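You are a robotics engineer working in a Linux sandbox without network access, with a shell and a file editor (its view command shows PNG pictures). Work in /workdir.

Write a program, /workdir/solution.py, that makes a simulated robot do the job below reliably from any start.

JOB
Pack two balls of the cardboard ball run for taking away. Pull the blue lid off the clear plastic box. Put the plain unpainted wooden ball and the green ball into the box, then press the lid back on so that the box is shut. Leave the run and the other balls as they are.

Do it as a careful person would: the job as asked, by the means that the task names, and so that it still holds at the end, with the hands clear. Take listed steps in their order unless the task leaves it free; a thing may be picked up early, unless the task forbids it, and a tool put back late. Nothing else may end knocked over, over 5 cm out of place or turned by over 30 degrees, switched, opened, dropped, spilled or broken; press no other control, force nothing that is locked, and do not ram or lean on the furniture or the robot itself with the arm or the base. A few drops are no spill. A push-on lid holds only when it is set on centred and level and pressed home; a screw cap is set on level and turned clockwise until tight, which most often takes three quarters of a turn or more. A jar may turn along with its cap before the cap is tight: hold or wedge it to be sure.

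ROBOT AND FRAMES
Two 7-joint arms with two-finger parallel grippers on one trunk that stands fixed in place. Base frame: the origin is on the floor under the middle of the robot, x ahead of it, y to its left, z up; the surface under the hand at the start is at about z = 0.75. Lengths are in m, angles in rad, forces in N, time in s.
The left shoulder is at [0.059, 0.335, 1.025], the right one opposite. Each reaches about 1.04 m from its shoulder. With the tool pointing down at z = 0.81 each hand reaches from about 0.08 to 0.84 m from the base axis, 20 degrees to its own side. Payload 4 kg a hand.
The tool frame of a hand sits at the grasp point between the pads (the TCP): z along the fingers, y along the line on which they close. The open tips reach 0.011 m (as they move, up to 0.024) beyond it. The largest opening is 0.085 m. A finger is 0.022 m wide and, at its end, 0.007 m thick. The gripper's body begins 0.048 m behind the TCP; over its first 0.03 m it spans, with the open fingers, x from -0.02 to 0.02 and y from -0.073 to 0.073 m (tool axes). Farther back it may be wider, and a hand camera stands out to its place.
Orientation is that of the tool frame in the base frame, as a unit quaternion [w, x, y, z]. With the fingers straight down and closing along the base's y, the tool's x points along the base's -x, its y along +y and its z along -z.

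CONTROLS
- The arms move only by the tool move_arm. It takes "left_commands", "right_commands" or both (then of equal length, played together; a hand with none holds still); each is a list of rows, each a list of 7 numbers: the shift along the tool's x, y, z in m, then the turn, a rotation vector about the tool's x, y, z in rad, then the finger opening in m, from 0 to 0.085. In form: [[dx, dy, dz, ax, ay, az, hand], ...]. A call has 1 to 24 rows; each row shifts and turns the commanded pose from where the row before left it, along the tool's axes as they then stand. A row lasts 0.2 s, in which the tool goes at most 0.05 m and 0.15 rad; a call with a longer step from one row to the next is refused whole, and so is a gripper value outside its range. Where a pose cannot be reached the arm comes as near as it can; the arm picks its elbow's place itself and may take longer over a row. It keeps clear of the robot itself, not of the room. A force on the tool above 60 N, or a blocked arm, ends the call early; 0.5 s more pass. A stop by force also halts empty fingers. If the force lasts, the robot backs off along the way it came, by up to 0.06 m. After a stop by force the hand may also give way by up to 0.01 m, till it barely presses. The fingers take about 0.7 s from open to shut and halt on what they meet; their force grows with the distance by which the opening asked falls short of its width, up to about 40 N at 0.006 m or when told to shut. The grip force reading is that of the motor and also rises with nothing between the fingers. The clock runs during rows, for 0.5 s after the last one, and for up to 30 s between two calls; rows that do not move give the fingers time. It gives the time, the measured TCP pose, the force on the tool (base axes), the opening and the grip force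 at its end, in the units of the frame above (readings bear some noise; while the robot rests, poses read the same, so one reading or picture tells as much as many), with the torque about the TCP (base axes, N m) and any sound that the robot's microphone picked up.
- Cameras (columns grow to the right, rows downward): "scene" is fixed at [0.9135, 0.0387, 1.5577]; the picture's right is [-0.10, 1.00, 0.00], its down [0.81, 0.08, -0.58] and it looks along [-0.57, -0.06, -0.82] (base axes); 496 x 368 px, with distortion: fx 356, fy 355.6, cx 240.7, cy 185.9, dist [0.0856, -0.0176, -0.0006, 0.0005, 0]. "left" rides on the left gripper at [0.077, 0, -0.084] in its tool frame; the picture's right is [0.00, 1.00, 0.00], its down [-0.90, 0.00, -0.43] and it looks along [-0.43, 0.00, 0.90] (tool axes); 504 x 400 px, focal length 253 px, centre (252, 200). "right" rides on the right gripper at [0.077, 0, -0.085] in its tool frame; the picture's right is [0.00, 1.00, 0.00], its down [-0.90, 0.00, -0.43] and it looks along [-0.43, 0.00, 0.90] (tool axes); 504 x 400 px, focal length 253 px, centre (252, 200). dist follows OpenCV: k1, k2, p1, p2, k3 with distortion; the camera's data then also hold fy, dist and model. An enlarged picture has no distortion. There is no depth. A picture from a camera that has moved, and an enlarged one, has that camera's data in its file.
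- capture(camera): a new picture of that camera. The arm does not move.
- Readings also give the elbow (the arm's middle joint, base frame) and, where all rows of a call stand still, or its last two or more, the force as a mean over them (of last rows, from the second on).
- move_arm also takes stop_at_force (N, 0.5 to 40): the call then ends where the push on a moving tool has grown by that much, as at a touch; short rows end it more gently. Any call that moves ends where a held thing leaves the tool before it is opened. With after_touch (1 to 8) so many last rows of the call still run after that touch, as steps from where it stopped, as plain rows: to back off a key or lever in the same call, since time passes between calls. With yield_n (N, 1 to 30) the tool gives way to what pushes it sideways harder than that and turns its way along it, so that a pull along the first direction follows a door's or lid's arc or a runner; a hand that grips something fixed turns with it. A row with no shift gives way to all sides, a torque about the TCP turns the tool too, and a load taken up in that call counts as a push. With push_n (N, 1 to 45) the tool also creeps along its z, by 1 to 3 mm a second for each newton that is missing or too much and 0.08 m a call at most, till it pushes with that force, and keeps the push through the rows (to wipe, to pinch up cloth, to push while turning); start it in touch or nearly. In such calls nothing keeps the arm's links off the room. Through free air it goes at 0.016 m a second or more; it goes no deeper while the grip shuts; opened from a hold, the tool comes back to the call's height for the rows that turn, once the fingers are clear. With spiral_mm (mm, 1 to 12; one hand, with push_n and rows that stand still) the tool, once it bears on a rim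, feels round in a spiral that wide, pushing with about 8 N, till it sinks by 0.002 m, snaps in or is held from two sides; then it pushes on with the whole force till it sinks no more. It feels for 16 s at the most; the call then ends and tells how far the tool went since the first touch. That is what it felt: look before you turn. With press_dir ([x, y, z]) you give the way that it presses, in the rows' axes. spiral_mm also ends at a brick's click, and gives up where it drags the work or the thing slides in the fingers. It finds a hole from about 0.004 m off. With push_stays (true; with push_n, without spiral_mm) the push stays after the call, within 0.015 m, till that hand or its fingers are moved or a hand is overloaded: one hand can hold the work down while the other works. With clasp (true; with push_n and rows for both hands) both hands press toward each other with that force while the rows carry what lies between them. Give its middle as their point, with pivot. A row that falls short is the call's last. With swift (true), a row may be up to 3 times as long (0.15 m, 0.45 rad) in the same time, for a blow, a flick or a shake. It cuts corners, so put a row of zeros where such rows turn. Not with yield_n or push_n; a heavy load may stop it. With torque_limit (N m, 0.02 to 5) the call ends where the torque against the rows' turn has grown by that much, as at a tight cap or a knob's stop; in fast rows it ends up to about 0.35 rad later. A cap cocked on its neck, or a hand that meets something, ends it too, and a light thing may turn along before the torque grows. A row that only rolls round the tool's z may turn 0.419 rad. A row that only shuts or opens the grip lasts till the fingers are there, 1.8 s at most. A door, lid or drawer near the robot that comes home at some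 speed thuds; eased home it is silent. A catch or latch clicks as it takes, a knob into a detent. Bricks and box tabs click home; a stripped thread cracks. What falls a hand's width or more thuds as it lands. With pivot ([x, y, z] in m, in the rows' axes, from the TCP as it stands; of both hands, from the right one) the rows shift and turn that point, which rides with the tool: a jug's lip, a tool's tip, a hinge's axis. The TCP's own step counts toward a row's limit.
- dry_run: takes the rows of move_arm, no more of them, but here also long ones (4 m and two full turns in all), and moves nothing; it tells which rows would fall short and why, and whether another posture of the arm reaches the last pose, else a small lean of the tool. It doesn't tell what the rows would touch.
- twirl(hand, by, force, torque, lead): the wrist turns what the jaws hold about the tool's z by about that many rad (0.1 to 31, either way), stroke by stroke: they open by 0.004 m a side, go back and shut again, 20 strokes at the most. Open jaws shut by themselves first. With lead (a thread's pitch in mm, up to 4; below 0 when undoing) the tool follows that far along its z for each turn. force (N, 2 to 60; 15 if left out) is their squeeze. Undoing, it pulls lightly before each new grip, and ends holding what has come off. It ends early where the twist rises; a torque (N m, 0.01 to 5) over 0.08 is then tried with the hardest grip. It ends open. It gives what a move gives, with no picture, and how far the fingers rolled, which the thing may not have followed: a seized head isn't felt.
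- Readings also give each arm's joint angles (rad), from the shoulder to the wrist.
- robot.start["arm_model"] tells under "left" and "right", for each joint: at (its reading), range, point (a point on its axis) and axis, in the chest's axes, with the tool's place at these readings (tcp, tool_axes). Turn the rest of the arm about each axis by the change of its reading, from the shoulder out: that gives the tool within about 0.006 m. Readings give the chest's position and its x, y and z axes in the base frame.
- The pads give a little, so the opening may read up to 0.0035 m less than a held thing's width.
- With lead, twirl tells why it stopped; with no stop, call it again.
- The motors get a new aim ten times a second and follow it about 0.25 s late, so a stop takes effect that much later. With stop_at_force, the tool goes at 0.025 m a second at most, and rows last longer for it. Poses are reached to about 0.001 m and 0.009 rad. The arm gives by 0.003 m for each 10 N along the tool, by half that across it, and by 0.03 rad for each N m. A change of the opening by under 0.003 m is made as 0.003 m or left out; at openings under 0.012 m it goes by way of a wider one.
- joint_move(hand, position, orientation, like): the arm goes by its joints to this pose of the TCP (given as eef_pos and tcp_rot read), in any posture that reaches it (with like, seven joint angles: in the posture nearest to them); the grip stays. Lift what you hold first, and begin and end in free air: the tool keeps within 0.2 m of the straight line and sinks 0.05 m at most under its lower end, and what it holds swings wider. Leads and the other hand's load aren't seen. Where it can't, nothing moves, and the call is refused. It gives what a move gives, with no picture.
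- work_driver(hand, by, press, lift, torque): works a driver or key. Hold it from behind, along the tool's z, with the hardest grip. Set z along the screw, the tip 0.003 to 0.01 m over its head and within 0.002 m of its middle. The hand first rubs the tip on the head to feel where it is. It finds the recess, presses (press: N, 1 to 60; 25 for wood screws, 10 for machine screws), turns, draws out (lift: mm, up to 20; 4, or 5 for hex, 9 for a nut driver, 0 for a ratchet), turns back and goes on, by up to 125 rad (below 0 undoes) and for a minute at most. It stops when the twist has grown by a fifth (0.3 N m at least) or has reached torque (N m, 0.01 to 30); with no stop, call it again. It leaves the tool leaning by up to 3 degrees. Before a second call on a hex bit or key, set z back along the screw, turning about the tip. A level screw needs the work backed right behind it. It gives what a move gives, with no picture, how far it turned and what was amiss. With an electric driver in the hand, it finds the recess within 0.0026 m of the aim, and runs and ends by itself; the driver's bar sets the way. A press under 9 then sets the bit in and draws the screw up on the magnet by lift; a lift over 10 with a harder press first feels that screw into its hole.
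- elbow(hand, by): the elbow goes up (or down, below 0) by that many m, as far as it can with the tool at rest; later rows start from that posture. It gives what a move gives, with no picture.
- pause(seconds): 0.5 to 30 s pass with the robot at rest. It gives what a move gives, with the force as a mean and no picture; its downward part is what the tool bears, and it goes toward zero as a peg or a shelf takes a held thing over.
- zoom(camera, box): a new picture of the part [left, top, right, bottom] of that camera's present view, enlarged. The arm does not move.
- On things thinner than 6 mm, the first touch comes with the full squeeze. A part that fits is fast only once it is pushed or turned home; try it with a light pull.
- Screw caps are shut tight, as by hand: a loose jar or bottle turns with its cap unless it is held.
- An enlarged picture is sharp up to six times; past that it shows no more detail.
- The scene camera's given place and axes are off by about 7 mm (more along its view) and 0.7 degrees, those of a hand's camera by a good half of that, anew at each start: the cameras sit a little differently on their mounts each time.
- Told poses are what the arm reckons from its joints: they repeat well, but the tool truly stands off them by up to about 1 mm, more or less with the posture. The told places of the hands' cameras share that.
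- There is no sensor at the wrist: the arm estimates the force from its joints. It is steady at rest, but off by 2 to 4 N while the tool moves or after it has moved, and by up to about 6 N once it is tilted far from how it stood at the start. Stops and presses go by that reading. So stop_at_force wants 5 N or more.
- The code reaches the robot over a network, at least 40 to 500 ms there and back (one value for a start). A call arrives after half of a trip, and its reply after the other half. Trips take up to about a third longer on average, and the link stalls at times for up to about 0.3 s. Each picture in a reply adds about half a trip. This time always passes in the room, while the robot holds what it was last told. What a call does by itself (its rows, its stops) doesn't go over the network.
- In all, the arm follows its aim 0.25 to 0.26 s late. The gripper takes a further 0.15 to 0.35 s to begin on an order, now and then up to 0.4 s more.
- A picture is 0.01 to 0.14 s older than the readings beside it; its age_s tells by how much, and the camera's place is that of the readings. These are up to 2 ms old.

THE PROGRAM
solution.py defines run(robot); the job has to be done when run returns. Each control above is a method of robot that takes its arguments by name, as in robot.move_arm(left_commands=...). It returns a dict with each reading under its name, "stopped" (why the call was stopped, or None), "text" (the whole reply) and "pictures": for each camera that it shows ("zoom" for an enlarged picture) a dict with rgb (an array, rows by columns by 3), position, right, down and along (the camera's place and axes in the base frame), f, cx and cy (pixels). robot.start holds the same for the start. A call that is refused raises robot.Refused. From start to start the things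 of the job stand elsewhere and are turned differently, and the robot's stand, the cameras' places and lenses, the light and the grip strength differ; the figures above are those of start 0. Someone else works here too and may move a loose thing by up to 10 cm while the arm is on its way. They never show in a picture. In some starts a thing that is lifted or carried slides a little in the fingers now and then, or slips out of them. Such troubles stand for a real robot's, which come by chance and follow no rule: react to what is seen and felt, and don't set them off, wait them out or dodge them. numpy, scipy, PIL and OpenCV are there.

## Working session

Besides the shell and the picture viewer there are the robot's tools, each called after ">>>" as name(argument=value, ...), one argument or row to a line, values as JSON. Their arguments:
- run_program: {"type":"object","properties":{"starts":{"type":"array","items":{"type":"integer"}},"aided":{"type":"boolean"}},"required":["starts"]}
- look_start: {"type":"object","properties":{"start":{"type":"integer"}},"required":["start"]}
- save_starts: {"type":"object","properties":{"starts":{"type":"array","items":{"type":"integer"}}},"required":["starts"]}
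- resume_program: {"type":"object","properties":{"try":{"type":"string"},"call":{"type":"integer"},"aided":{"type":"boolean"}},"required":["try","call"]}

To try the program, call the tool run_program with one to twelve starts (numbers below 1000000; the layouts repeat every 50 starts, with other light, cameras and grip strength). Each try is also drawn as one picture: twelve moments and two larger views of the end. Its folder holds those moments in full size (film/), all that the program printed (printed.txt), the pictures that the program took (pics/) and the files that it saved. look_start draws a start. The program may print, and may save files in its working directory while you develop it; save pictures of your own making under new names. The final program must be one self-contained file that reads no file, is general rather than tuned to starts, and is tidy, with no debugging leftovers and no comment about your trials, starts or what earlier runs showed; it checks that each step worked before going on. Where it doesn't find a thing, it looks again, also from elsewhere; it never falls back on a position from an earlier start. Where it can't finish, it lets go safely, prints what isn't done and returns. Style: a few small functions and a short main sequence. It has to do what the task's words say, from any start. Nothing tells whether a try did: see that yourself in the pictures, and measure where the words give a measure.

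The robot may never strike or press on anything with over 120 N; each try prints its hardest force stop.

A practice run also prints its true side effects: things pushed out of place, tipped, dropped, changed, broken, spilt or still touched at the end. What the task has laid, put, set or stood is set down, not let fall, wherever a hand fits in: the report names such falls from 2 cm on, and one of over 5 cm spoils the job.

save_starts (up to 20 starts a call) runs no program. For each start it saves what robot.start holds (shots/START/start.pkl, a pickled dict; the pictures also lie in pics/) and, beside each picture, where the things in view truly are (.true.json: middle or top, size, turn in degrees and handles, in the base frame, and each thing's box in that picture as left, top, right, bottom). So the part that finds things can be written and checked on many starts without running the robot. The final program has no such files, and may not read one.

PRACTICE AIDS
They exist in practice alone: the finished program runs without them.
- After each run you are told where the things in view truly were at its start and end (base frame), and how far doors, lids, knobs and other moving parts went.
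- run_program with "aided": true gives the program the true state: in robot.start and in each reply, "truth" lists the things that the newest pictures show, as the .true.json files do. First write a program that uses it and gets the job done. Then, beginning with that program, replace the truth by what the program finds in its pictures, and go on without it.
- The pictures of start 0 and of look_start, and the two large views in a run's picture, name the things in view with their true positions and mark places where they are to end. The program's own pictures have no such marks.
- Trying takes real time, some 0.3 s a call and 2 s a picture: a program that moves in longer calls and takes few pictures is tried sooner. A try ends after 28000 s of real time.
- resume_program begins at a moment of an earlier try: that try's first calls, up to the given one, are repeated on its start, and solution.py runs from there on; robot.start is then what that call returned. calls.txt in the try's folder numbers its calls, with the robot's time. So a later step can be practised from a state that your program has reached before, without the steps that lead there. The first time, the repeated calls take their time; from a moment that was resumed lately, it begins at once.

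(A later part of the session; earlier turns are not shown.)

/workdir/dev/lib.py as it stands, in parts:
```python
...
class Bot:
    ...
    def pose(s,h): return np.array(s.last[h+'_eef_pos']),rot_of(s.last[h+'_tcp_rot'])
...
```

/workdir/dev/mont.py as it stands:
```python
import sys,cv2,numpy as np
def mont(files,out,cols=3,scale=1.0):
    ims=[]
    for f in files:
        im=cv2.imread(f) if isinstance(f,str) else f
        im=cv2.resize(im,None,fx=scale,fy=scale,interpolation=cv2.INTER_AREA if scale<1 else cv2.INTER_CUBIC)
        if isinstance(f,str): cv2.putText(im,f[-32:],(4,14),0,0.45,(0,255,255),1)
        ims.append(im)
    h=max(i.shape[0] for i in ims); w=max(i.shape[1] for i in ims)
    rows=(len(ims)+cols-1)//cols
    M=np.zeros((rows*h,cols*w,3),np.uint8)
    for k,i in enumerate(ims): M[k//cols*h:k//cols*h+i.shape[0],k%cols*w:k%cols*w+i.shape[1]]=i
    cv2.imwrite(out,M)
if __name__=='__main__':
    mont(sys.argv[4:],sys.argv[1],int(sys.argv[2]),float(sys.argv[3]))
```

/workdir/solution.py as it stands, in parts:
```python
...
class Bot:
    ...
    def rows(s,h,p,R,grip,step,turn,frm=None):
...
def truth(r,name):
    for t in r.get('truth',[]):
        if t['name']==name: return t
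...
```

```bash
cd /workdir; cat runs/003_start0/pics/{001_zoom,011_right,012_zoom}.json; echo; cat > dev/vis.py <<'E'
import json, numpy as np, cv2
from scipy.spatial.transform import Rotation as Rot
from scipy.optimize import least_squares
from scipy.ndimage import map_coordinates, gaussian_filter1d
def load(path):
    d=json.load(open(path.replace('.png','.json')))
    d={k:(np.array(v) if isinstance(v,list) else v) for k,v in d.items()}
    d['rgb']=cv2.imread(path)[...,::-1].copy(); return d
def project(pic,P,mount=np.zeros(6)):
    R=np.column_stack([pic['right'],pic['down'],pic['along']])
    c=(P-(pic['position']+R@mount[:3]))@(R@Rot.from_rotvec(mount[3:]).as_matrix())
    return c[...,:2]/c[...,2:]*pic['f']+[pic['cx'],pic['cy']]
def ring(hl,hw,r,z,n=7):
    out=[]
    for k,(sx,sy) in enumerate([(1,1),(-1,1),(-1,-1),(1,-1)]):
        a=np.linspace(0,np.pi/2,n)+k*np.pi/2
        out.append(np.column_stack([sx*(hl-r)+r*np.cos(a),sy*(hw-r)+r*np.sin(a),np.full(n,z)]))
    return np.vstack(out)
def model(s):
    hl,hw,r,zb,rx,rz=s
    pts=[ring(hl,hw,r,zb)]
    for a in np.linspace(0,np.pi/2,5):
        d=rx*(1-np.cos(a)); pts.append(ring(hl-d,hw-d,r-d,-rz*(1-np.sin(a))))
    return np.vstack(pts)
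def place(pose,pts): return pts@Rot.from_euler('xyz',pose[3:]).as_matrix().T+pose[:3]
def edges(pic,pts,pose,mount,reach):
    uv=project(pic,place(pose,pts),mount)
    h=cv2.convexHull(uv.astype(np.float32),returnPoints=False)[:,0]
    I,J=h,np.roll(h,-1); L=np.linalg.norm(uv[J]-uv[I],axis=1); cum=np.r_[0,np.cumsum(L)]
    s=np.linspace(0,cum[-1],200,endpoint=False); k=np.searchsorted(cum,s,side='right')-1; t=((s-cum[k])/L[k])[:,None]
    i,j=I[k],J[k]; p=uv[i]*(1-t)+uv[j]*t; d=(uv[j]-uv[i])/L[k][:,None]; n=np.column_stack([d[:,1],-d[:,0]])
    loc=pts[i]*(1-t)+pts[j]*t
    rgb=pic['rgb'].astype(np.float32); blue=rgb[...,2]-rgb[...,0]
    o=np.arange(-reach-4,reach+4.01,0.5); S=p[:,None]+n[:,None]*o[None,:,None]
    prof=map_coordinates(blue,[S[...,1]-.5,S[...,0]-.5],order=1,cval=np.nan)
    ok=~np.isnan(prof).any(1); prof=np.nan_to_num(prof)
    g=-gaussian_filter1d(prof,2,axis=1,order=1); m=np.argmax(g[:,8:-8],1)+8; a=np.arange(len(m))
    sub=np.clip(0.5*(g[a,m-1]-g[a,m+1])/(g[a,m-1]-2*g[a,m]+g[a,m+1]-1e-9),-1,1)
    ok&=(prof[a,m-8]>5)&(prof[a,m+8]<-15)&(g[a,m]>3)
    ok&=~((np.abs(loc[:,1])<0.033)&(np.abs(loc[:,0])>0.08)&(loc[:,2]<-0.008))
    e=p+n*(o[m]+0.5*sub)[:,None]
    return i[ok],j[ok],t[ok],e[ok],n[ok]
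E
cat > dev/shape.py <<'E'
import sys; sys.path.insert(0,'dev')
from vis import *
files=[('runs/003_start0/pics/005_right.png',0,0),('runs/003_start0/pics/011_right.png',0,0),('runs/003_start0/pics/012_zoom.png',0,0),('runs/006_start0/pics/006_right.png',0,0),('runs/006_start0/pics/009_right.png',0,0),('shots/0/pics/000_right.png',0,0),('shots/0/pics/000_left.png',1,0),('runs/006_start0/pics/017_left.png',1,1),('runs/009_start0/pics/017_left.png',1,1),('runs/006_start0/pics/014_right.png',0,1),('runs/003_start0/pics/001_zoom.png',2,0),('runs/004_start0/pics/037_zoom.png',0,0)]
pics=[load(f[0]) for f in files]
x=np.r_[0.085,0.049,0.024,-0.017,0.005,0.005,np.zeros(18),0,0,0]
def un(x): return x[:6],x[6:24].reshape(3,6),[np.array([0.45,-0.1,0.8177,0,0,np.pi/2]),np.array([0.45+x[24],-0.1+x[25],0.8177,0,0,np.pi/2+x[26]])]
for reach in [20,14,8,5,4,3]:
    s,m,P=un(x); E=[edges(p,model(s),P[f[2]],m[f[1]],reach*p['f']/253 if p['f']<700 else reach*2) for p,f in zip(pics,files)]
    def res(x,split=False):
        s,m,P=un(x); pts=model(s); out=[]
        for p,f,(i,j,t,e,n) in zip(pics,files,E):
            out.append(((project(p,place(P[f[2]],pts[i]*(1-t)+pts[j]*t),m[f[1]])-e)*n).sum(1)*253/max(p['f'],253)*(3 if f[1]==2 else 1))
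        if split: return out
        return np.r_[np.concatenate(out),(m/[.004,.004,.004,.007,.007,.007]).ravel()]
    x=least_squares(res,x,loss='soft_l1',f_scale=0.5,x_scale=0.001).x
s,m,P=un(x); np.set_printoptions(suppress=True,precision=2); print(s*1000); print(m*1000); print(x[24:]*1000)
ims=[]
for p,f,r,Ee in zip(pics,files,res(x,True),E):
    print(f[0],len(r),np.round([r.mean(),r.std()],2) if len(r) else '')
    im=p['rgb'][...,::-1].copy(); uv=project(p,place(P[f[2]],model(s)),m[f[1]])
    cv2.polylines(im,[np.int32(cv2.convexHull(np.float32(uv-.5))*16)],True,(0,255,0),1,cv2.LINE_AA,4)
    for e in Ee[3]: cv2.circle(im,tuple(np.int32(e)),1,(0,0,255),-1)
    ims.append(im)
from mont import mont; mont(ims,'view/a.png',4,0.9)
E
python3 dev/shape.py
```

```text
{"position": [0.9135, 0.0387, 1.5577], "right": [-0.0954, 0.9954, 0.0], "down": [0.8135, 0.078, -0.5763], "along": [-0.5737, -0.055, -0.8172], "f": 1641.3, "cx": 420.8, "cy": 96.4, "age_s": 0.11}{"position": [0.4495, -0.3372, 0.9142], "right": [1.0, 0.0047, 0.0084], "down": [0.0097, -0.5208, -0.8537], "along": [0.0004, 0.8536, -0.5208], "f": 252.8, "cx": 252.0, "cy": 200.0, "age_s": 0.024}{"position": [0.4495, -0.3371, 0.9144], "right": [1.0, 0.0049, 0.0083], "down": [0.0097, -0.522, -0.8529], "along": [0.0002, 0.8529, -0.522], "f": 631.9, "cx": 252.0, "cy": 150.0, "age_s": 0.048}
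[ 84.73  48.85  29.49 -16.68   4.27   3.65]
[[-0.98  1.15 -0.39  3.9   4.86  0.76]
 [ 0.24  0.37  1.24  3.11  3.76 -6.93]
 [-1.07 -1.15 -6.44  9.43 -2.25  0.53]]
[0.81 1.19 7.59]
runs/003_start0/pics/005_right.png 200 [0.16 0.22]
runs/003_start0/pics/011_right.png 147 [0.22 0.59]
runs/003_start0/pics/012_zoom.png 90 [0.01 0.5 ]
runs/006_start0/pics/006_right.png 140 [-0.05  0.56]
runs/006_start0/pics/009_right.png 134 [0.13 0.41]
shots/0/pics/000_right.png 194 [0.17 0.25]
shots/0/pics/000_left.png 169 [0.1  0.31]
runs/006_start0/pics/017_left.png 172 [-0.19  0.63]
runs/009_start0/pics/017_left.png 175 [-0.15  0.55]
runs/006_start0/pics/014_right.png 137 [-0.03  0.51]
runs/003_start0/pics/001_zoom.png 120 [0.06 0.4 ]
runs/004_start0/pics/037_zoom.png 11 [3.13 0.19]
```

View /workdir/view/a.png

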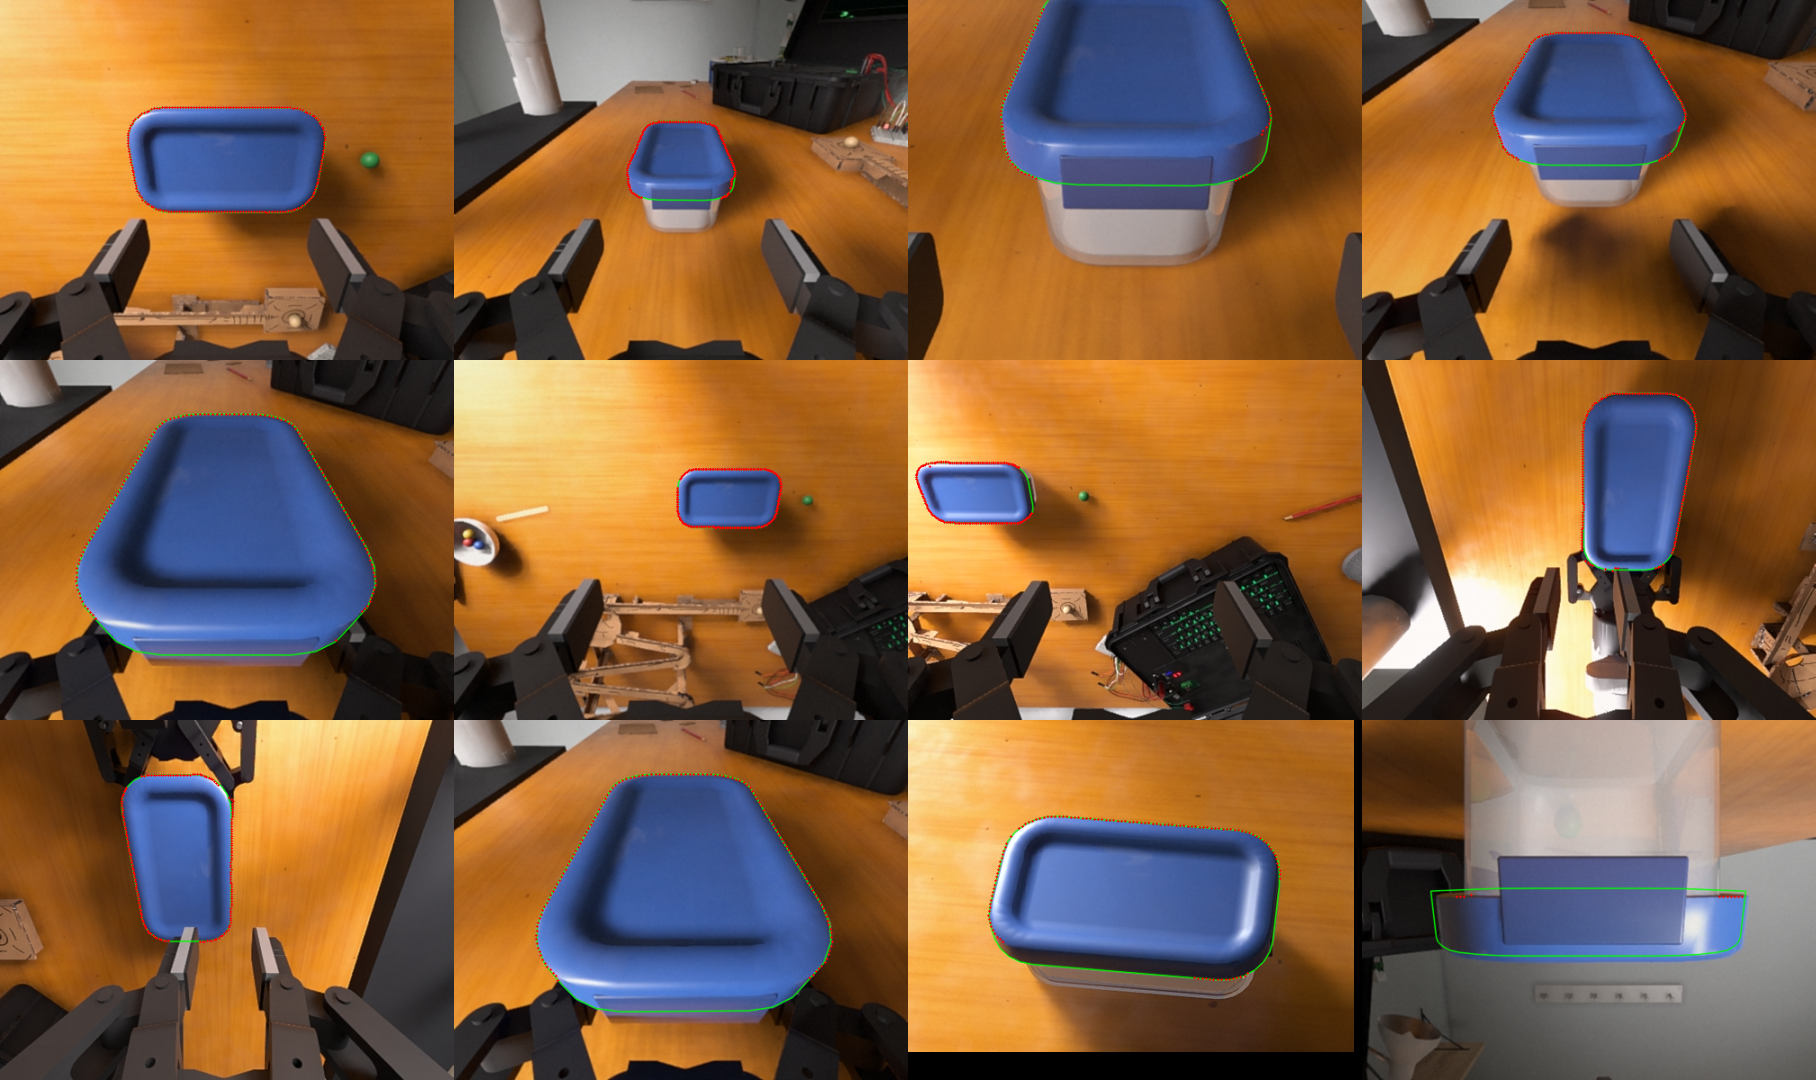

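```bash
cd /workdir; mkdir -p parts; cat > parts/a_head.py <<'E'
"""Pack the wooden and the green ball into the clear box and shut it.

The right hand holds the box by one end. The left hand pinches the lid's rim,
pulls it off, lays it aside, puts the balls in, and presses the lid back on.
"""
from dataclasses import dataclass

import cv2
import numpy as np
from scipy.ndimage import gaussian_filter1d, map_coordinates
from scipy.optimize import least_squares
from scipy.spatial.transform import Rotation

# Sizes of the things, in m. A lid pose is [x, y, z of the rim's top, roll, pitch, yaw].
TABLE = 0.75
BALL = 0.0095
LID_HALF = np.array([0.0848, 0.0489])
LID_CORNER, LID_HEIGHT, LID_BEVEL = 0.0295, 0.0167, 0.004
RIM_WIDTH, RIM_HEIGHT = 0.012, 0.004
SHUT_TOP = TABLE + 0.0677
BOX_WIDTH, BOX_FLOOR = 0.0775, TABLE + 0.002
TIP = 0.024  # how far the nearly shut fingertips reach beyond the TCP
WIDE = 0.085
UP = np.array([0.0, 0.0, 1.0])


class Trouble(Exception):
    """A step could not be done."""


# ---------------------------------------------------------------- geometry

def wrap(angle, period=2 * np.pi):
    return (angle + period / 2) % period - period / 2


def pointing_down(camera_side):
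    """Tool axes with the fingers down and the camera toward that bearing."""
    c, s = np.cos(camera_side), np.sin(camera_side)
    return np.array([[c, s, 0], [s, -c, 0], [0, 0, -1]])


def lid_axes(pose):
    return Rotation.from_euler("xyz", pose[3:]).as_matrix()


def on_lid(pose, points):
    """Base coordinates of points given along, across and above the lid."""
    return np.asarray(points, float) @ lid_axes(pose).T + pose[:3]


def at_height(point, z):
    return np.array([point[0], point[1], z])


@dataclass
class View:
    """A picture with its pinhole camera."""
    rgb: np.ndarray
    position: np.ndarray
    axes: np.ndarray
    f: float
    centre: np.ndarray

    @classmethod
    def of(cls, picture):
        rgb, f = np.ascontiguousarray(picture["rgb"]), float(picture["f"])
        cx, cy = picture["cx"], picture["cy"]
        if picture.get("dist") is not None:
            lens = np.array([[f, 0, cx], [0, picture.get("fy", f), cy], [0, 0, 1]])
            ideal = np.array([[f, 0, cx], [0, f, cy], [0, 0, 1]])
            rgb = cv2.undistort(rgb, lens, np.array(picture["dist"], float), None, ideal)
        axes = np.column_stack([picture[k] for k in ("right", "down", "along")])
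        return cls(rgb.astype(np.float32), np.array(picture["position"], float), axes, f,
                   np.array([cx, cy]) - 0.5)

    def remounted(self, error):
        """The view with its camera shifted and turned by six numbers in its own axes."""
        return View(self.rgb, self.position + self.axes @ error[:3],
                    self.axes @ Rotation.from_rotvec(error[3:]).as_matrix(), self.f, self.centre)

    def project(self, points):
        local = (np.asarray(points) - self.position) @ self.axes
        return local[..., :2] / np.maximum(local[..., 2:], 1e-3) * self.f + self.centre

    def rays(self, pixels):
        flat = (np.asarray(pixels, float) - self.centre) / self.f
        rays = np.concatenate([flat, np.ones_like(flat[..., :1])], -1) @ self.axes.T
        return rays / np.linalg.norm(rays, axis=-1, keepdims=True)

    def on_plane(self, pixels, z):
        rays = self.rays(pixels)
        return self.position + rays * (z - self.position[2]) / np.minimum(rays[..., 2:], -1e-3)


def sample(image, pixels):
    """Values of a one-channel image at fractional pixels; NaN outside it."""
    return map_coordinates(image, [pixels[..., 1], pixels[..., 0]], order=1, cval=np.nan)


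E
cat > parts/b_lid.py <<'E'
# ---------------------------------------------------------------- seeing the lid

def lid_shape():
    """Points on the lid's skirt and bevel, whose hull is its outline from any side."""
    levels = [(0.0, -LID_HEIGHT)] + [(LID_BEVEL * (1 - np.cos(a)), LID_BEVEL * (np.sin(a) - 1))
                                     for a in np.linspace(0, np.pi / 2, 4)]
    points = []
    for inset, z in levels:
        for k, signs in enumerate([(1, 1), (-1, 1), (-1, -1), (1, -1)]):
            for a in np.linspace(k, k + 1, 7) * np.pi / 2:
                arc = (LID_CORNER - inset) * np.array([np.cos(a), np.sin(a)])
                points.append([*((LID_HALF - LID_CORNER) * signs + arc), z])
    return np.array(points)


LID_SHAPE = lid_shape()
OUTLINE_SAMPLES = 160


def lid_edges(view, pose, reach):
    """Points of the lid's outline, the blue edge found within reach (px) of each, and its normal."""
    pixels = view.project(on_lid(pose, LID_SHAPE))
    hull = cv2.convexHull(pixels.astype(np.float32), returnPoints=False)[:, 0]
    sides = pixels[np.roll(hull, -1)] - pixels[hull]
    lengths = np.linalg.norm(sides, axis=1) + 1e-9
    ends = np.cumsum(lengths)
    along = np.linspace(0, ends[-1], OUTLINE_SAMPLES, endpoint=False)
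    k = np.searchsorted(ends, along, side="right")
    share = (1 - (ends[k] - along) / lengths[k])[:, None]
    points = LID_SHAPE[hull[k]] * (1 - share) + LID_SHAPE[np.roll(hull, -1)[k]] * share
    normals = sides[k][:, ::-1] * [1, -1] / lengths[k][:, None]
    guess = view.project(on_lid(pose, points))

    steps = np.arange(-reach - 4, reach + 4.1, 0.5)
    blue = sample(view.rgb[..., 2] - view.rgb[..., 0], guess[:, None] + normals[:, None] * steps[:, None])
    slope = -gaussian_filter1d(np.nan_to_num(blue), 2, axis=1, order=1)
    i, j = np.arange(len(guess)), np.argmax(slope[:, 8:-8], axis=1) + 8
    before, peak, after = slope[i, j - 1], slope[i, j], slope[i, j + 1]
    offset = steps[j] + 0.25 * np.clip((after - before) / (2 * peak - before - after + 1e-9), -2, 2)
    flap = (np.abs(points[:, 1]) < 0.033) & (np.abs(points[:, 0]) > 0.08) & (points[:, 2] < -0.008)
    good = (blue[i, j - 8] > 5) & (blue[i, j + 8] < -15) & (peak > 3) & ~flap
    return points[good], (guess + normals * offset[:, None])[good], normals[good]


def fit_lid(views, pose, freedom, mount_freedom=1e-7):
    """Fit the lid's outline to the views, with a shared camera mount error if that is left free.

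    The freedoms are the expected sizes of the corrections. Gives the pose, the mount
    error and the share of the outline that the worst view bears out.
    """
    spread = np.r_[freedom, np.broadcast_to(mount_freedom, 6)]
    start, x = np.r_[pose, np.zeros(6)], np.zeros(12)

    def misses(x, edges):
        state = start + x * spread
        return [((view.remounted(state[6:]).project(on_lid(state[:6], points)) - found) * normals).sum(1)
                for view, (points, found, normals) in zip(views, edges)]

    for reach in (24, 12, 6, 3):
        state = start + x * spread
        edges = [lid_edges(view.remounted(state[6:]), state[:6], reach) for view in views]
        x = least_squares(lambda x: np.concatenate(misses(x, edges) + [x]), x,
                          loss="soft_l1", f_scale=0.7, max_nfev=20).x
    state = start + x * spread
    support = min(np.sum(np.abs(miss) < 1.5) for miss in misses(x, edges)) / OUTLINE_SAMPLES
    return state[:6], state[6:], support


LYING = np.array([0.02, 0.02, 1e-7, 1e-7, 1e-7, 0.2])
LOOSE = np.array([0.01, 0.01, 0.01, 0.1, 0.1, 0.1])
MOUNT = np.array([0.003, 0.003, 0.003, 0.005, 0.005, 0.005])


def spot_lid(view, top):
    """Rough pose of a level lid with its top at that height, or None."""
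    red, green, blue = np.moveaxis(view.rgb, -1, 0)
    mask = ((blue > 1.25 * red + 8) & (blue > green + 8)).astype(np.uint8)
    mask = cv2.morphologyEx(mask, cv2.MORPH_CLOSE, np.ones((5, 5), np.uint8))
    contours, _ = cv2.findContours(mask, cv2.RETR_EXTERNAL, cv2.CHAIN_APPROX_SIMPLE)
    for contour in sorted(contours, key=cv2.contourArea, reverse=True)[:4]:
        outline = view.on_plane(contour[:, 0], top - 0.006)[:, :2]
        centre, size, angle = cv2.minAreaRect(outline.astype(np.float32))
        if 0.13 < max(size) < 0.22 and 0.07 < min(size) < 0.135:
            yaw = np.radians(angle) + (np.pi / 2 if size[1] > size[0] else 0)
            return np.array([*centre, top, 0, 0, yaw % np.pi])
    return None


E
cat > parts/d_hand.py <<'E'
# ---------------------------------------------------------------- the hands

class Hand:
    """One arm with its gripper and camera. Both hands share the latest readings."""

    def __init__(self, robot, side, readings):
        self.robot, self.side, self.readings = robot, side, readings
        self.opening = WIDE
        self.mount = np.zeros(6)
        self.sounds = ""

    @property
    def position(self):
        return np.array(self.readings[self.side + "_eef_pos"], float)

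    @property
    def axes(self):
        return Rotation.from_quat(np.roll(self.readings[self.side + "_tcp_rot"], -1)).as_matrix()

    @property
    def width(self):
        return self.readings[self.side + "_grip_width"]

    def take(self, reply):
        """Note a reply's readings and sounds; tell whether the call was stopped."""
        self.readings.update({k: v for k, v in reply.items() if k.startswith(("left_", "right_"))})
        self.sounds += " ".join(line for line in reply["text"].splitlines() if line.startswith("heard"))
        return bool(reply["stopped"])

    def play(self, rows, **options):
        for first in range(0, len(rows), 24):
            commands = [[*map(float, row), float(self.opening)] for row in rows[first:first + 24]]
            if self.take(self.robot.move_arm(**{self.side + "_commands": commands}, **options)):
                return True
        return False

    def rows_to(self, position, axes, step):
        """Equal rows along the straight line from the present pose."""
        shift, now = position - self.position, self.axes
        turn = Rotation.from_matrix(now.T @ axes).as_rotvec()
        count = int(max(np.linalg.norm(shift) / step, np.linalg.norm(turn) / 0.12)) + 1
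        return [np.r_[shift @ now @ Rotation.from_rotvec(turn * k / count).as_matrix(), turn] / count
                for k in range(count)]

    def move(self, position, axes=None, step=0.035, within=0.003):
        """Go to a pose through free air, correcting until it is reached."""
        axes = self.axes if axes is None else axes
        for _ in range(4):
            stopped = self.play(self.rows_to(position, axes, step))
            miss = np.linalg.norm(position - self.position)
            turn = Rotation.from_matrix(self.axes.T @ axes).magnitude()
            if miss < within and turn < 8 * within:
                return
            if stopped and miss > 0.01:
                break
        if miss > 0.01 or turn > 0.08:
            raise Trouble(f"the {self.side} hand did not get to {np.round(position, 3)}")

    def feel(self, position, axes=None, force=6, step=0.003):
        """Go slowly to a pose; tell whether the hand touched something on the way."""
        return self.play(self.rows_to(position, self.axes if axes is None else axes, step), stop_at_force=force)

    def rise(self, z, step=0.02):
        if self.position[2] < z - 0.003:
            self.move(at_height(self.position, z), step=step, within=0.005)

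    def jaws(self, opening):
        self.opening = opening
        self.play([np.zeros(6)])

    def rest(self):
        self.take(self.robot.pause(seconds=0.5))

    def look(self):
        self.rest()
        reply = self.robot.capture(camera=self.side)
        return View.of(reply["pictures"][self.side]).remounted(self.mount)

    def look_closer(self, pixel, half):
        """An enlarged view of the part of the present picture around a pixel."""
        size = np.array(self.robot.start["pictures"][self.side]["rgb"].shape[1::-1])
        half = np.round(half * size / size[1])
        corner = np.clip(np.round(pixel) - half, 0, size - 2 * half)
        reply = self.robot.zoom(camera=self.side, box=[int(v) for v in (*corner, *(corner + 2 * half))])
        return View.of(reply["pictures"]["zoom"]).remounted(self.mount)


E
cat > dev/trace.py <<'E'
# ---- development tracing
import json as _json, os as _os
class Traced:
    def __init__(s, robot):
        s._r = robot; s.start = robot.start; s.Refused = robot.Refused; s.truth = {}; s.n = 0
        s._note(robot.start)
    def _note(s, r):
        for t in r.get('truth') or []:
            if t['name'] in ('stock box', 'lid', 'green ball', 'wooden ball'):
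                old = s.truth.get(t['name'])
                if old is None or np.abs(np.subtract(old['centre'], t['centre'])).max() > 0.0015 or old['tilt'] != t['tilt'] and 'ball' not in t['name']:
                    print('      TRUE', t['name'], t['centre'], t['yaw'], t['tilt'])
                s.truth[t['name']] = t
    def __getattr__(s, name):
        f = getattr(s._r, name)
        def call(**kw):
            r = f(**kw); s.n += 1
            if name in ('move_arm', 'joint_move'):
                h = 'left' if 'left_commands' in kw or kw.get('hand') == 'left' else 'right'
                opt = {k: v for k, v in kw.items() if not k.endswith('commands')}
                extra = [l for l in r['text'].splitlines() if not l.startswith(('left', 'right', 'chest', 'time_s', 'stopped in'))]
                print(f"  #{s.n} t={r['time_s']:.1f} {h[0]} {np.round(r[h+'_eef_pos'],4).tolist()} F={np.round(r[h+'_ft_force']).astype(int).tolist()} w={r[h+'_grip_width']:.4f} {opt or ''} {(r['stopped'] or '')[11:90]} {extra or ''}")
            if name in ('capture', 'zoom'):
                s._note(r)
                for k, p in r['pictures'].items():
                    print(f"  #{s.n} PIC {kw['camera']} {k}")
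                    _os.makedirs('data', exist_ok=True)
                    np.savez_compressed(f'data/{s.n:03d}_{kw["camera"]}_{k}.npz', truth=_json.dumps([t for t in r.get('truth') or [] if 'key' not in t['name']]), **{a: b for a, b in p.items() if b is not None})
            return r
        return call
E
cat > dev/e9.py <<'E'
def hold_pose(lid, back=0.0, up=0.0):
    th=np.radians(20)
    axes=pointing_down(lid[5])@Rotation.from_rotvec([0,np.pi/2-th,0]).as_matrix()
    return at_height(on_lid(lid,[-0.052-back,0,0]),TABLE+0.022+up),axes
def calibrate(hand,poses,lid):
    views=[]
    for p,R in poses:
        hand.move(p,R); views.append(hand.look())
    l=spot_lid(views[-1],SHUT_TOP)
    l,m,sup=fit_lid(views,l if l is not None else lid,LYING,MOUNT)
    print('CAL',hand.side,np.round(l,4),np.round(m*1000,1),sup)
    if sup>0.4: hand.mount=m
    return l
def pinch(left,lid):
    R=pointing_down(lid[5]+np.pi)
    p=on_lid(lid,[0.003,LID_HALF[1]-RIM_WIDTH/2,TIP-RIM_HEIGHT])
    left.opening=0.028
    left.move(p+0.012*UP,R,within=0.001)
    left.feel(p-0.006*UP,R)
    left.move(left.position+0.0005*UP,R)
    left.jaws(0)
    return left.position,R
def run(robot):
    robot=Traced(robot); T=robot.truth
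    rd=dict(robot.start); left,right=Hand(robot,'left',rd),Hand(robot,'right',rd)
    for c in ('right','left','scene'):
        v=View.of(robot.start['pictures'][c]); lid=spot_lid(v,SHUT_TOP); print(c,lid)
        if lid is not None: break
    lid=fit_lid([v],lid,LYING)[0]
    left.move(np.array([0.45,0.25,1.05]))
    lid=calibrate(right,[(on_lid(lid,[0,-0.02,0.13]),pointing_down(lid[5]+np.pi/2)),(on_lid(lid,[-0.03,0,0.13]),pointing_down(lid[5])),hold_pose(lid,0.09,0.07)],lid)
    right.move(*hold_pose(lid,0.065,0.005))
    v=right.look(); lid,_,sup=fit_lid([v],spot_lid(v,SHUT_TOP) if spot_lid(v,SHUT_TOP) is not None else lid,LYING); print('LID',np.round(lid,4),sup)
    right.move(*hold_pose(lid,0.055),within=0.001)
    right.feel(*hold_pose(lid),force=8,step=0.005)
    right.jaws(0.06)
    ref,_,sup=fit_lid([right.look()],lid,LOOSE); print('REF',np.round(ref,4),sup)
    D=pointing_down(np.pi)
    left.move(on_lid(lid,[0.17,-0.15,0.2]),D); left.look()
    lid=calibrate(left,[(on_lid(lid,[0.02,-0.02,0.13]),pointing_down(lid[5]+np.pi/2)),(on_lid(lid,[0.03,0.043,0.13]),pointing_down(lid[5]+np.pi))],lid)
    p0,R=pinch(left,lid)
    left.move(p0+0.028*UP,R,step=0.004)
    print('LIFTED',np.round(fit_lid([right.look()],ref+[0,0,0.028,0,0,0],LOOSE)[0]-ref,4))
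    left.look()
    park=lid.copy(); park[:3]=on_lid(lid,[0.04,0.125,0]); park[2]=TABLE+LID_HEIGHT
    q=p0+park[:3]-lid[:3]
    left.move(at_height(q,p0[2]+0.028),R,step=0.02)
    left.move(q+0.022*UP,R,step=0.02)
    left.feel(q-0.005*UP,R)
    left.jaws(0.028); left.rise(0.92); left.look(); right.look()
    left.move(on_lid(lid,[0.03,-0.02,0.13]),D); left.look()
    for name,spot in (('wooden ball',0.028),('green ball',-0.012)):
        left.opening=0.034
        for h in (0.17,0.07):
            b=np.array(T[name]['centre'])
            left.move(b+(h+0.016)*UP,D); v=left.look()
        left.look_closer(v.project(np.array(T[name]['centre'])),40)
        b=np.array(T[name]['centre'])
        left.move(b+0.04*UP,D,within=0.001)
        if left.feel(b+0.0145*UP,D): left.move(left.position+0.0015*UP,D)
        left.jaws(0.0)
        left.rise(0.87); left.look()
        left.move(at_height(on_lid(lid,[spot,0,0]),0.87),D,step=0.025); left.look()
        left.move(at_height(left.position,0.795),D,step=0.02)
        left.feel(at_height(left.position,0.77),D)
        left.jaws(0.028); left.rise(0.87); v=left.look(); right.look()
    left.move(on_lid(park,[0.02,0.043,0.14]),R)
    v=left.look(); l2=spot_lid(v,park[2]); l2,_,sup=fit_lid([v],l2,LOOSE); print('PARKED',np.round(l2,4),sup)
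    l2[3:5]=0
    p1,R1=pinch(left,l2)
    left.rise(p0[2]+0.028)
    left.move(p0+0.028*UP,R,step=0.02)
    left.move(p0+0.014*UP,R,within=0.001)
    for k in range(3):
        now,_,sup=fit_lid([right.look()],ref+[0,0,0.014,0,0,0],LOOSE); d=now-ref
        print('HOVER',np.round(d*1000,1),sup)
        if np.abs(d[:2]).max()<0.0005 and abs(d[5])<0.006: break
        turn=Rotation.from_matrix(lid_axes(ref)@lid_axes(now).T).as_matrix()
        left.play(left.rows_to(ref[:3]+0.014*UP+turn@(left.position-now[:3]),turn@left.axes,0.01))
    left.feel(left.position-0.018*UP,step=0.002)
    print('SET',np.round((fit_lid([right.look()],ref+[0,0,left.position[2]-p0[2],0,0,0],LOOSE)[0]-ref)*1000,1),left.position[2]-p0[2])
    left.jaws(0.026); left.rise(0.862)
    print('FREE',np.round((fit_lid([right.look()],ref,LOOSE)[0]-ref)*1000,1))
    left.opening=0
    left.move(on_lid(lid,[0.003,0,0.032]),R)
    left.feel(on_lid(lid,[0.003,0,0.015]),R,step=0.002)
    left.play([np.zeros(6)]*10,push_n=25)
    left.rise(0.9)
    print('SHUT',np.round((fit_lid([right.look()],ref,LOOSE)[0]-ref)*1000,1),left.sounds)
    right.jaws(WIDE); right.move(*hold_pose(lid,0.08),step=0.015); right.rise(0.9); right.look()
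E
cat parts/a_head.py parts/b_lid.py parts/d_hand.py dev/trace.py dev/e9.py > solution.py
```

```text
(no output)
```

>>> run_program(
  starts=[1],
  aided=true,
)

```text
start 1: the program crashed; ended at 72 s after 54 calls; force stops 0; side effects: stock box is still touched; picture: runs/011_start1/film.png
truly, at the start (base frame, m): stock box middle [0.5, -0.05, 0.78], turned -90.0 degrees; wooden ball middle [0.774, 0.058, 0.778], turned -90.0 degrees; green ball middle [0.519, 0.133, 0.759], turned 59.0 degrees; lid middle [0.5, -0.05, 0.809], turned -90.0 degrees; space key middle [0.675, 0.355, 0.854], slid to -0.0 (shut 0.0, open 0.002); left arrow key middle [0.711, 0.303, 0.854], slid to -0.0 (shut 0.0, open 0.002); up arrow key middle [0.723, 0.286, 0.854], slid to -0.0 (shut 0.0, open 0.002); fn key middle [0.627, 0.423, 0.854], slid to -0.0 (shut 0.0, open 0.002); down arrow key middle [0.734, 0.269, 0.854], slid to -0.0 (shut 0.0, open 0.002); ctrl key middle [0.615, 0.44, 0.854], slid to -0.0 (shut 0.0, open 0.002); right arrow key middle [0.746, 0.252, 0.854], slid to -0.0 (shut 0.0, open 0.002); carrying handle middle [0.677, 0.292, 0.793], turned to 0.0 degrees (shut 0.0, open 90.0); N key middle [0.702, 0.356, 0.854], slid to -0.0 (shut 0.0, open 0.002); M key middle [0.711, 0.342, 0.854], slid to -0.0 (shut 0.0, open 0.002); comma key middle [0.721, 0.328, 0.854], slid to -0.0 (shut 0.0, open 0.002); full stop key middle [0.73, 0.315, 0.854], slid to -0.0 (shut 0.0, open 0.002)
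truly, at the end (base frame, m): stock box middle [0.5, -0.05, 0.78], turned -90.0 degrees; wooden ball middle [0.774, 0.058, 0.778], turned -90.0 degrees; green ball middle [0.519, 0.133, 0.759], turned 59.0 degrees; lid middle [0.375, -0.009, 0.768], turned -90.0 degrees; right arrow key middle [0.746, 0.252, 0.854], slid to -0.0 (shut 0.0, open 0.002); down arrow key middle [0.734, 0.269, 0.854], slid to -0.0 (shut 0.0, open 0.002); right shift key middle [0.758, 0.275, 0.854], slid to -0.0 (shut 0.0, open 0.002); up arrow key middle [0.723, 0.286, 0.854], slid to -0.0 (shut 0.0, open 0.002); enter key middle [0.779, 0.285, 0.854], slid to -0.0 (shut 0.0, open 0.002); left arrow key middle [0.711, 0.303, 0.854], slid to -0.0 (shut 0.0, open 0.002); slash key middle [0.74, 0.301, 0.854], slid to -0.0 (shut 0.0, open 0.002); backslash key middle [0.801, 0.293, 0.854], slid to -0.0 (shut 0.0, open 0.002); apostrophe key middle [0.763, 0.307, 0.854], slid to -0.0 (shut 0.0, open 0.002); carrying handle middle [0.677, 0.292, 0.793], turned to 0.0 degrees (shut 0.0, open 90.0); right bracket key middle [0.789, 0.31, 0.854], slid to -0.0 (shut 0.0, open 0.002); cardboard ball run middle [0.857, -0.169, 0.855], turned -90.0 degrees
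truly, parts that move: space key slides from 0 (shut) to 2 (open) mm: -0 at the start, -0 to -0 on the way, -0 at the end; left arrow key slides from 0 (shut) to 2 (open) mm: -0 at the start, -0 to -0 on the way, -0 at the end; up arrow key slides from 0 (shut) to 2 (open) mm: -0 at the start, -0 to -0 on the way, -0 at the end; fn key slides from 0 (shut) to 2 (open) mm: -0 at the start, -0 to -0 on the way, -0 at the end; down arrow key slides from 0 (shut) to 2 (open) mm: -0 at the start, -0 to -0 on the way, -0 at the end; ctrl key slides from 0 (shut) to 2 (open) mm: -0 at the start, -0 to -0 on the way, -0 at the end; right arrow key slides from 0 (shut) to 2 (open) mm: -0 at the start, -0 to -0 on the way, -0 at the end; carrying handle turns from 0 (shut) to 90 (open) degrees: 0 at the start, 0 to 0 on the way, 0 at the end
4  1.5609] 0.6625
  #19 t=26.9 l [0.6511, 0.1207, 1.0172] F=[0, 1, 1] w=0.0850   
  #21 PIC left left
  #22 t=30.4 l [0.5198, -0.029, 0.9483] F=[0, -1, 0] w=0.0850   
  #24 PIC left left
  #25 t=35.4 l [0.4566, -0.0185, 0.9484] F=[1, -1, 1] w=0.0850   
  #27 PIC left left
CAL left [ 0.4993 -0.0514  0.8177 -0.      0.      1.5653] [-4.2 -1.2 -0.7 -5.1  7.7  2.1] 0.74375
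  #28 t=38.2 l [0.4569, -0.0487, 0.8491] F=[0, 1, 2] w=0.0277   
  #29 t=39.0 l [0.4568, -0.0476, 0.8506] F=[0, 0, 1] w=0.0277   
  #30 t=39.9 l [0.4559, -0.0487, 0.8495] F=[0, 1, 1] w=0.0277   
  #31 t=41.9 l [0.4566, -0.0482, 0.8379] F=[-1, 0, 3] w=0.0277 {'stop_at_force': 6} row 6 (left hand): the force on the tool changed by as much as was asked; the c 
  #32 t=42.8 l [0.457, -0.0481, 0.8379] F=[-1, 0, 2] w=0.0277   
  #33 t=44.3 l [0.4563, -0.0481, 0.8387] F=[0, 0, 3] w=0.0121   
  #34 t=46.7 l [0.4564, -0.0477, 0.8661] F=[0, 0, -1] w=0.0121   ['heard: pop']
      TRUE lid [0.5, -0.05, 0.837] -90.0 0
  #36 PIC right right
LIFTED [ 0.0002 -0.      0.0277 -0.0003  0.0066 -0.0017]
  #38 PIC left left
  #39 t=51.8 l [0.3314, -0.0082, 0.8667] F=[1, 0, 0] w=0.0121   
  #40 t=53.0 l [0.3314, -0.0067, 0.809] F=[-1, -1, 1] w=0.0121   
  #41 t=54.9 l [0.3316, -0.0077, 0.7974] F=[1, -1, 2] w=0.0121 {'stop_at_force': 6} row 6 (left hand): the force on the tool changed by as much as was asked; the c 
  #42 t=56.4 l [0.3316, -0.0076, 0.7973] F=[1, -1, 1] w=0.0281   
  #43 t=58.4 l [0.3306, -0.0081, 0.9201] F=[1, -1, 0] w=0.0281   
      TRUE lid [0.375, -0.009, 0.768] -90.0 0
  #45 PIC left left
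  #47 PIC right right
  #48 t=64.9 l [0.52, -0.0209, 0.9489] F=[1, 0, 1] w=0.0281   
  #50 PIC left left
  #51 t=68.8 l [0.6878, 0.0317, 0.9588] F=[0, 0, 0] w=0.0339   
  #52 t=69.9 l [0.6907, 0.0336, 0.9581] F=[-1, 0, 0] w=0.0339   
  #53 t=71.0 l [0.6924, 0.035, 0.9582] F=[0, 1, 0] w=0.0339   
  #54 t=72.0 l [0.6944, 0.0365, 0.9579] F=[0, 1, 1] w=0.0339   
Traceback (most recent call last):
  File "solution.py", line 361, in run
    left.move(b+(h+0.016)*UP,D); v=left.look()
    ~~~~~~~~~^^^^^^^^^^^^^^^^^^
  File "solution.py", line 245, in move
    raise Trouble(f"the {self.side} hand did not get to {np.round(position, 3)}")
<run_path>.Trouble: the left hand did not get to [0.774 0.058 0.964]
```

```bash
cd /workdir; d=$(ls -d runs/* | tail -1); ls $d; grep -v PIC $d/printed.txt | cut -c1-150
```

```text
calls.txt
data
film
film.png
pics
printed.txt
solution.py
      TRUE stock box [0.5, -0.05, 0.78] -90.0 0
      TRUE wooden ball [0.774, 0.058, 0.778] -90.0 61
      TRUE green ball [0.519, 0.133, 0.759] 59.0 0
      TRUE lid [0.5, -0.05, 0.809] -90.0 0
right [ 0.49841365 -0.05210589  0.8177      0.          0.          1.5731537 ]
  #1 t=1.3 l [0.4499, 0.2504, 1.0497] F=[1, 0, 2] w=0.0850   
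  #2 t=3.7 r [0.5198, -0.0542, 0.9482] F=[0, -1, -2] w=0.0850   
  #5 t=9.4 r [0.5, -0.0823, 0.9472] F=[1, 0, -1] w=0.0850   
  #8 t=13.9 r [0.4989, -0.1951, 0.8419] F=[-2, 0, -1] w=0.0850   
CAL right [ 0.4997 -0.0499  0.8177  0.      0.      1.5644] [ 0.9  2.8 -5.7  6.7  3.   2.2] 0.73125
  #11 t=16.7 r [0.499, -0.1669, 0.7759] F=[-2, 0, -1] w=0.0850   
LID [ 0.4997 -0.0487  0.8177  0.      0.      1.5653] 0.7
  #14 t=19.0 r [0.4991, -0.1558, 0.772] F=[-2, -1, 1] w=0.0850   
  #15 t=22.1 r [0.4994, -0.1004, 0.7725] F=[-2, 0, 0] w=0.0850 {'stop_at_force': 8}  
  #16 t=23.4 r [0.4998, -0.1004, 0.7726] F=[-2, 0, 0] w=0.0776   
REF [ 0.4994 -0.0486  0.8178  0.0035  0.0034  1.5609] 0.6625
  #19 t=26.9 l [0.6511, 0.1207, 1.0172] F=[0, 1, 1] w=0.0850   
  #22 t=30.4 l [0.5198, -0.029, 0.9483] F=[0, -1, 0] w=0.0850   
  #25 t=35.4 l [0.4566, -0.0185, 0.9484] F=[1, -1, 1] w=0.0850   
CAL left [ 0.4993 -0.0514  0.8177 -0.      0.      1.5653] [-4.2 -1.2 -0.7 -5.1  7.7  2.1] 0.74375
  #28 t=38.2 l [0.4569, -0.0487, 0.8491] F=[0, 1, 2] w=0.0277   
  #29 t=39.0 l [0.4568, -0.0476, 0.8506] F=[0, 0, 1] w=0.0277   
  #30 t=39.9 l [0.4559, -0.0487, 0.8495] F=[0, 1, 1] w=0.0277   
  #31 t=41.9 l [0.4566, -0.0482, 0.8379] F=[-1, 0, 3] w=0.0277 {'stop_at_force': 6} row 6 (left hand): the force on the tool changed by as much as was
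  #32 t=42.8 l [0.457, -0.0481, 0.8379] F=[-1, 0, 2] w=0.0277   
  #33 t=44.3 l [0.4563, -0.0481, 0.8387] F=[0, 0, 3] w=0.0121   
  #34 t=46.7 l [0.4564, -0.0477, 0.8661] F=[0, 0, -1] w=0.0121   ['heard: pop']
      TRUE lid [0.5, -0.05, 0.837] -90.0 0
LIFTED [ 0.0002 -0.      0.0277 -0.0003  0.0066 -0.0017]
  #39 t=51.8 l [0.3314, -0.0082, 0.8667] F=[1, 0, 0] w=0.0121   
  #40 t=53.0 l [0.3314, -0.0067, 0.809] F=[-1, -1, 1] w=0.0121   
  #41 t=54.9 l [0.3316, -0.0077, 0.7974] F=[1, -1, 2] w=0.0121 {'stop_at_force': 6} row 6 (left hand): the force on the tool changed by as much as was
  #42 t=56.4 l [0.3316, -0.0076, 0.7973] F=[1, -1, 1] w=0.0281   
  #43 t=58.4 l [0.3306, -0.0081, 0.9201] F=[1, -1, 0] w=0.0281   
      TRUE lid [0.375, -0.009, 0.768] -90.0 0
  #48 t=64.9 l [0.52, -0.0209, 0.9489] F=[1, 0, 1] w=0.0281   
  #51 t=68.8 l [0.6878, 0.0317, 0.9588] F=[0, 0, 0] w=0.0339   
  #52 t=69.9 l [0.6907, 0.0336, 0.9581] F=[-1, 0, 0] w=0.0339   
  #53 t=71.0 l [0.6924, 0.035, 0.9582] F=[0, 1, 0] w=0.0339   
  #54 t=72.0 l [0.6944, 0.0365, 0.9579] F=[0, 1, 1] w=0.0339   
Traceback (most recent call last):
  File "solution.py", line 361, in run
    left.move(b+(h+0.016)*UP,D); v=left.look()
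    ~~~~~~~~~^^^^^^^^^^^^^^^^^^
  File "solution.py", line 245, in move
    raise Trouble(f"the {self.side} hand did not get to {np.round(position, 3)}")
<run_path>.Trouble: the left hand did not get to [0.774 0.058 0.964]
```

```bash
cd /workdir; python3 - <<'E'
import re
s=open('parts/a_head.py').read()
s=s.replace("SHUT_TOP = TABLE + 0.0677\n","SHUT_TOP = TABLE + 0.0677\nLYING_TOP = TABLE + 0.0265  # on the table the lid stands on its two end flaps\n")
s=s.replace("UP = np.array","LEFT_SHOULDER = np.array([0.059, 0.335, 1.025])\nWRIST_REACH, HAND_LENGTH = 0.705, 0.31\nUP = np.array")
s=s.replace('''def lid_axes(pose):''','''def bearing(vector):
    return np.arctan2(vector[1], vector[0])


def reaching(position, camera_side):
    """Left tool axes at that position: fingers down, leaning outward only as far as reach demands."""
    across = np.cross(position - LEFT_SHOULDER, UP)
    for lean in np.radians(np.arange(0, 45)):
        turn = Rotation.from_rotvec(lean * across / np.linalg.norm(across)).as_matrix()
        if np.linalg.norm(position + HAND_LENGTH * turn[:, 2] - LEFT_SHOULDER) < WRIST_REACH:
            break
    return turn @ pointing_down(camera_side)


def lid_axes(pose):''')
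open('parts/a_head.py','w').write(s)
s=open('dev/e9.py').read()
s=s.replace("park[2]=TABLE+LID_HEIGHT","park[2]=LYING_TOP").replace("left.move(q+0.022*UP,R,step=0.02)","left.move(q+0.01*UP,R,step=0.02)")
s=s.replace("left.move(on_lid(lid,[0.17,-0.15,0.2]),D); left.look()","q=on_lid(lid,[0.12,-0.17,0.17]); left.move(q,reaching(q,np.pi)); left.look()")
old=s[s.index("        for h in (0.17,0.07):"):s.index("        left.jaws(0.0)\n")]
new='''        for h in (0.17,0.07):
            b=np.array(T[name]['centre']); side=bearing(LEFT_SHOULDER-b) if name[0]=='w' or b[0]>0.6 else np.pi
            G=reaching(b+0.03*UP,side)
            q=b-(h+0.016)*G[:,2]
            left.move(q,reaching(q,side)); v=left.look()
        left.look_closer(v.project(np.array(T[name]['centre'])),40)
        b=np.array(T[name]['centre']); print('TILT',np.degrees(np.arccos(-G[2,2])),b)
        left.move(b-0.04*G[:,2],G,within=0.001)
        if left.feel(b-0.012*G[:,2],G):
            print('CORNER',left.position+G@[0.011,0,0.0232]); left.move(left.position+0.0015*UP,G)
        print('BALL in tool',(b-left.position)@G)
'''
s=s.replace(old,new)
s=s.replace("left.rise(0.87); left.look()\n        left.move(at_h","q=left.position-0.075*G[:,2]; left.move(q,reaching(q,side),step=0.02); left.look()\n        left.move(at_h")
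open('dev/e9.py','w').write(s)
E
cat parts/a_head.py parts/b_lid.py parts/d_hand.py dev/trace.py dev/e9.py > solution.py
```

```text
(no output)
```

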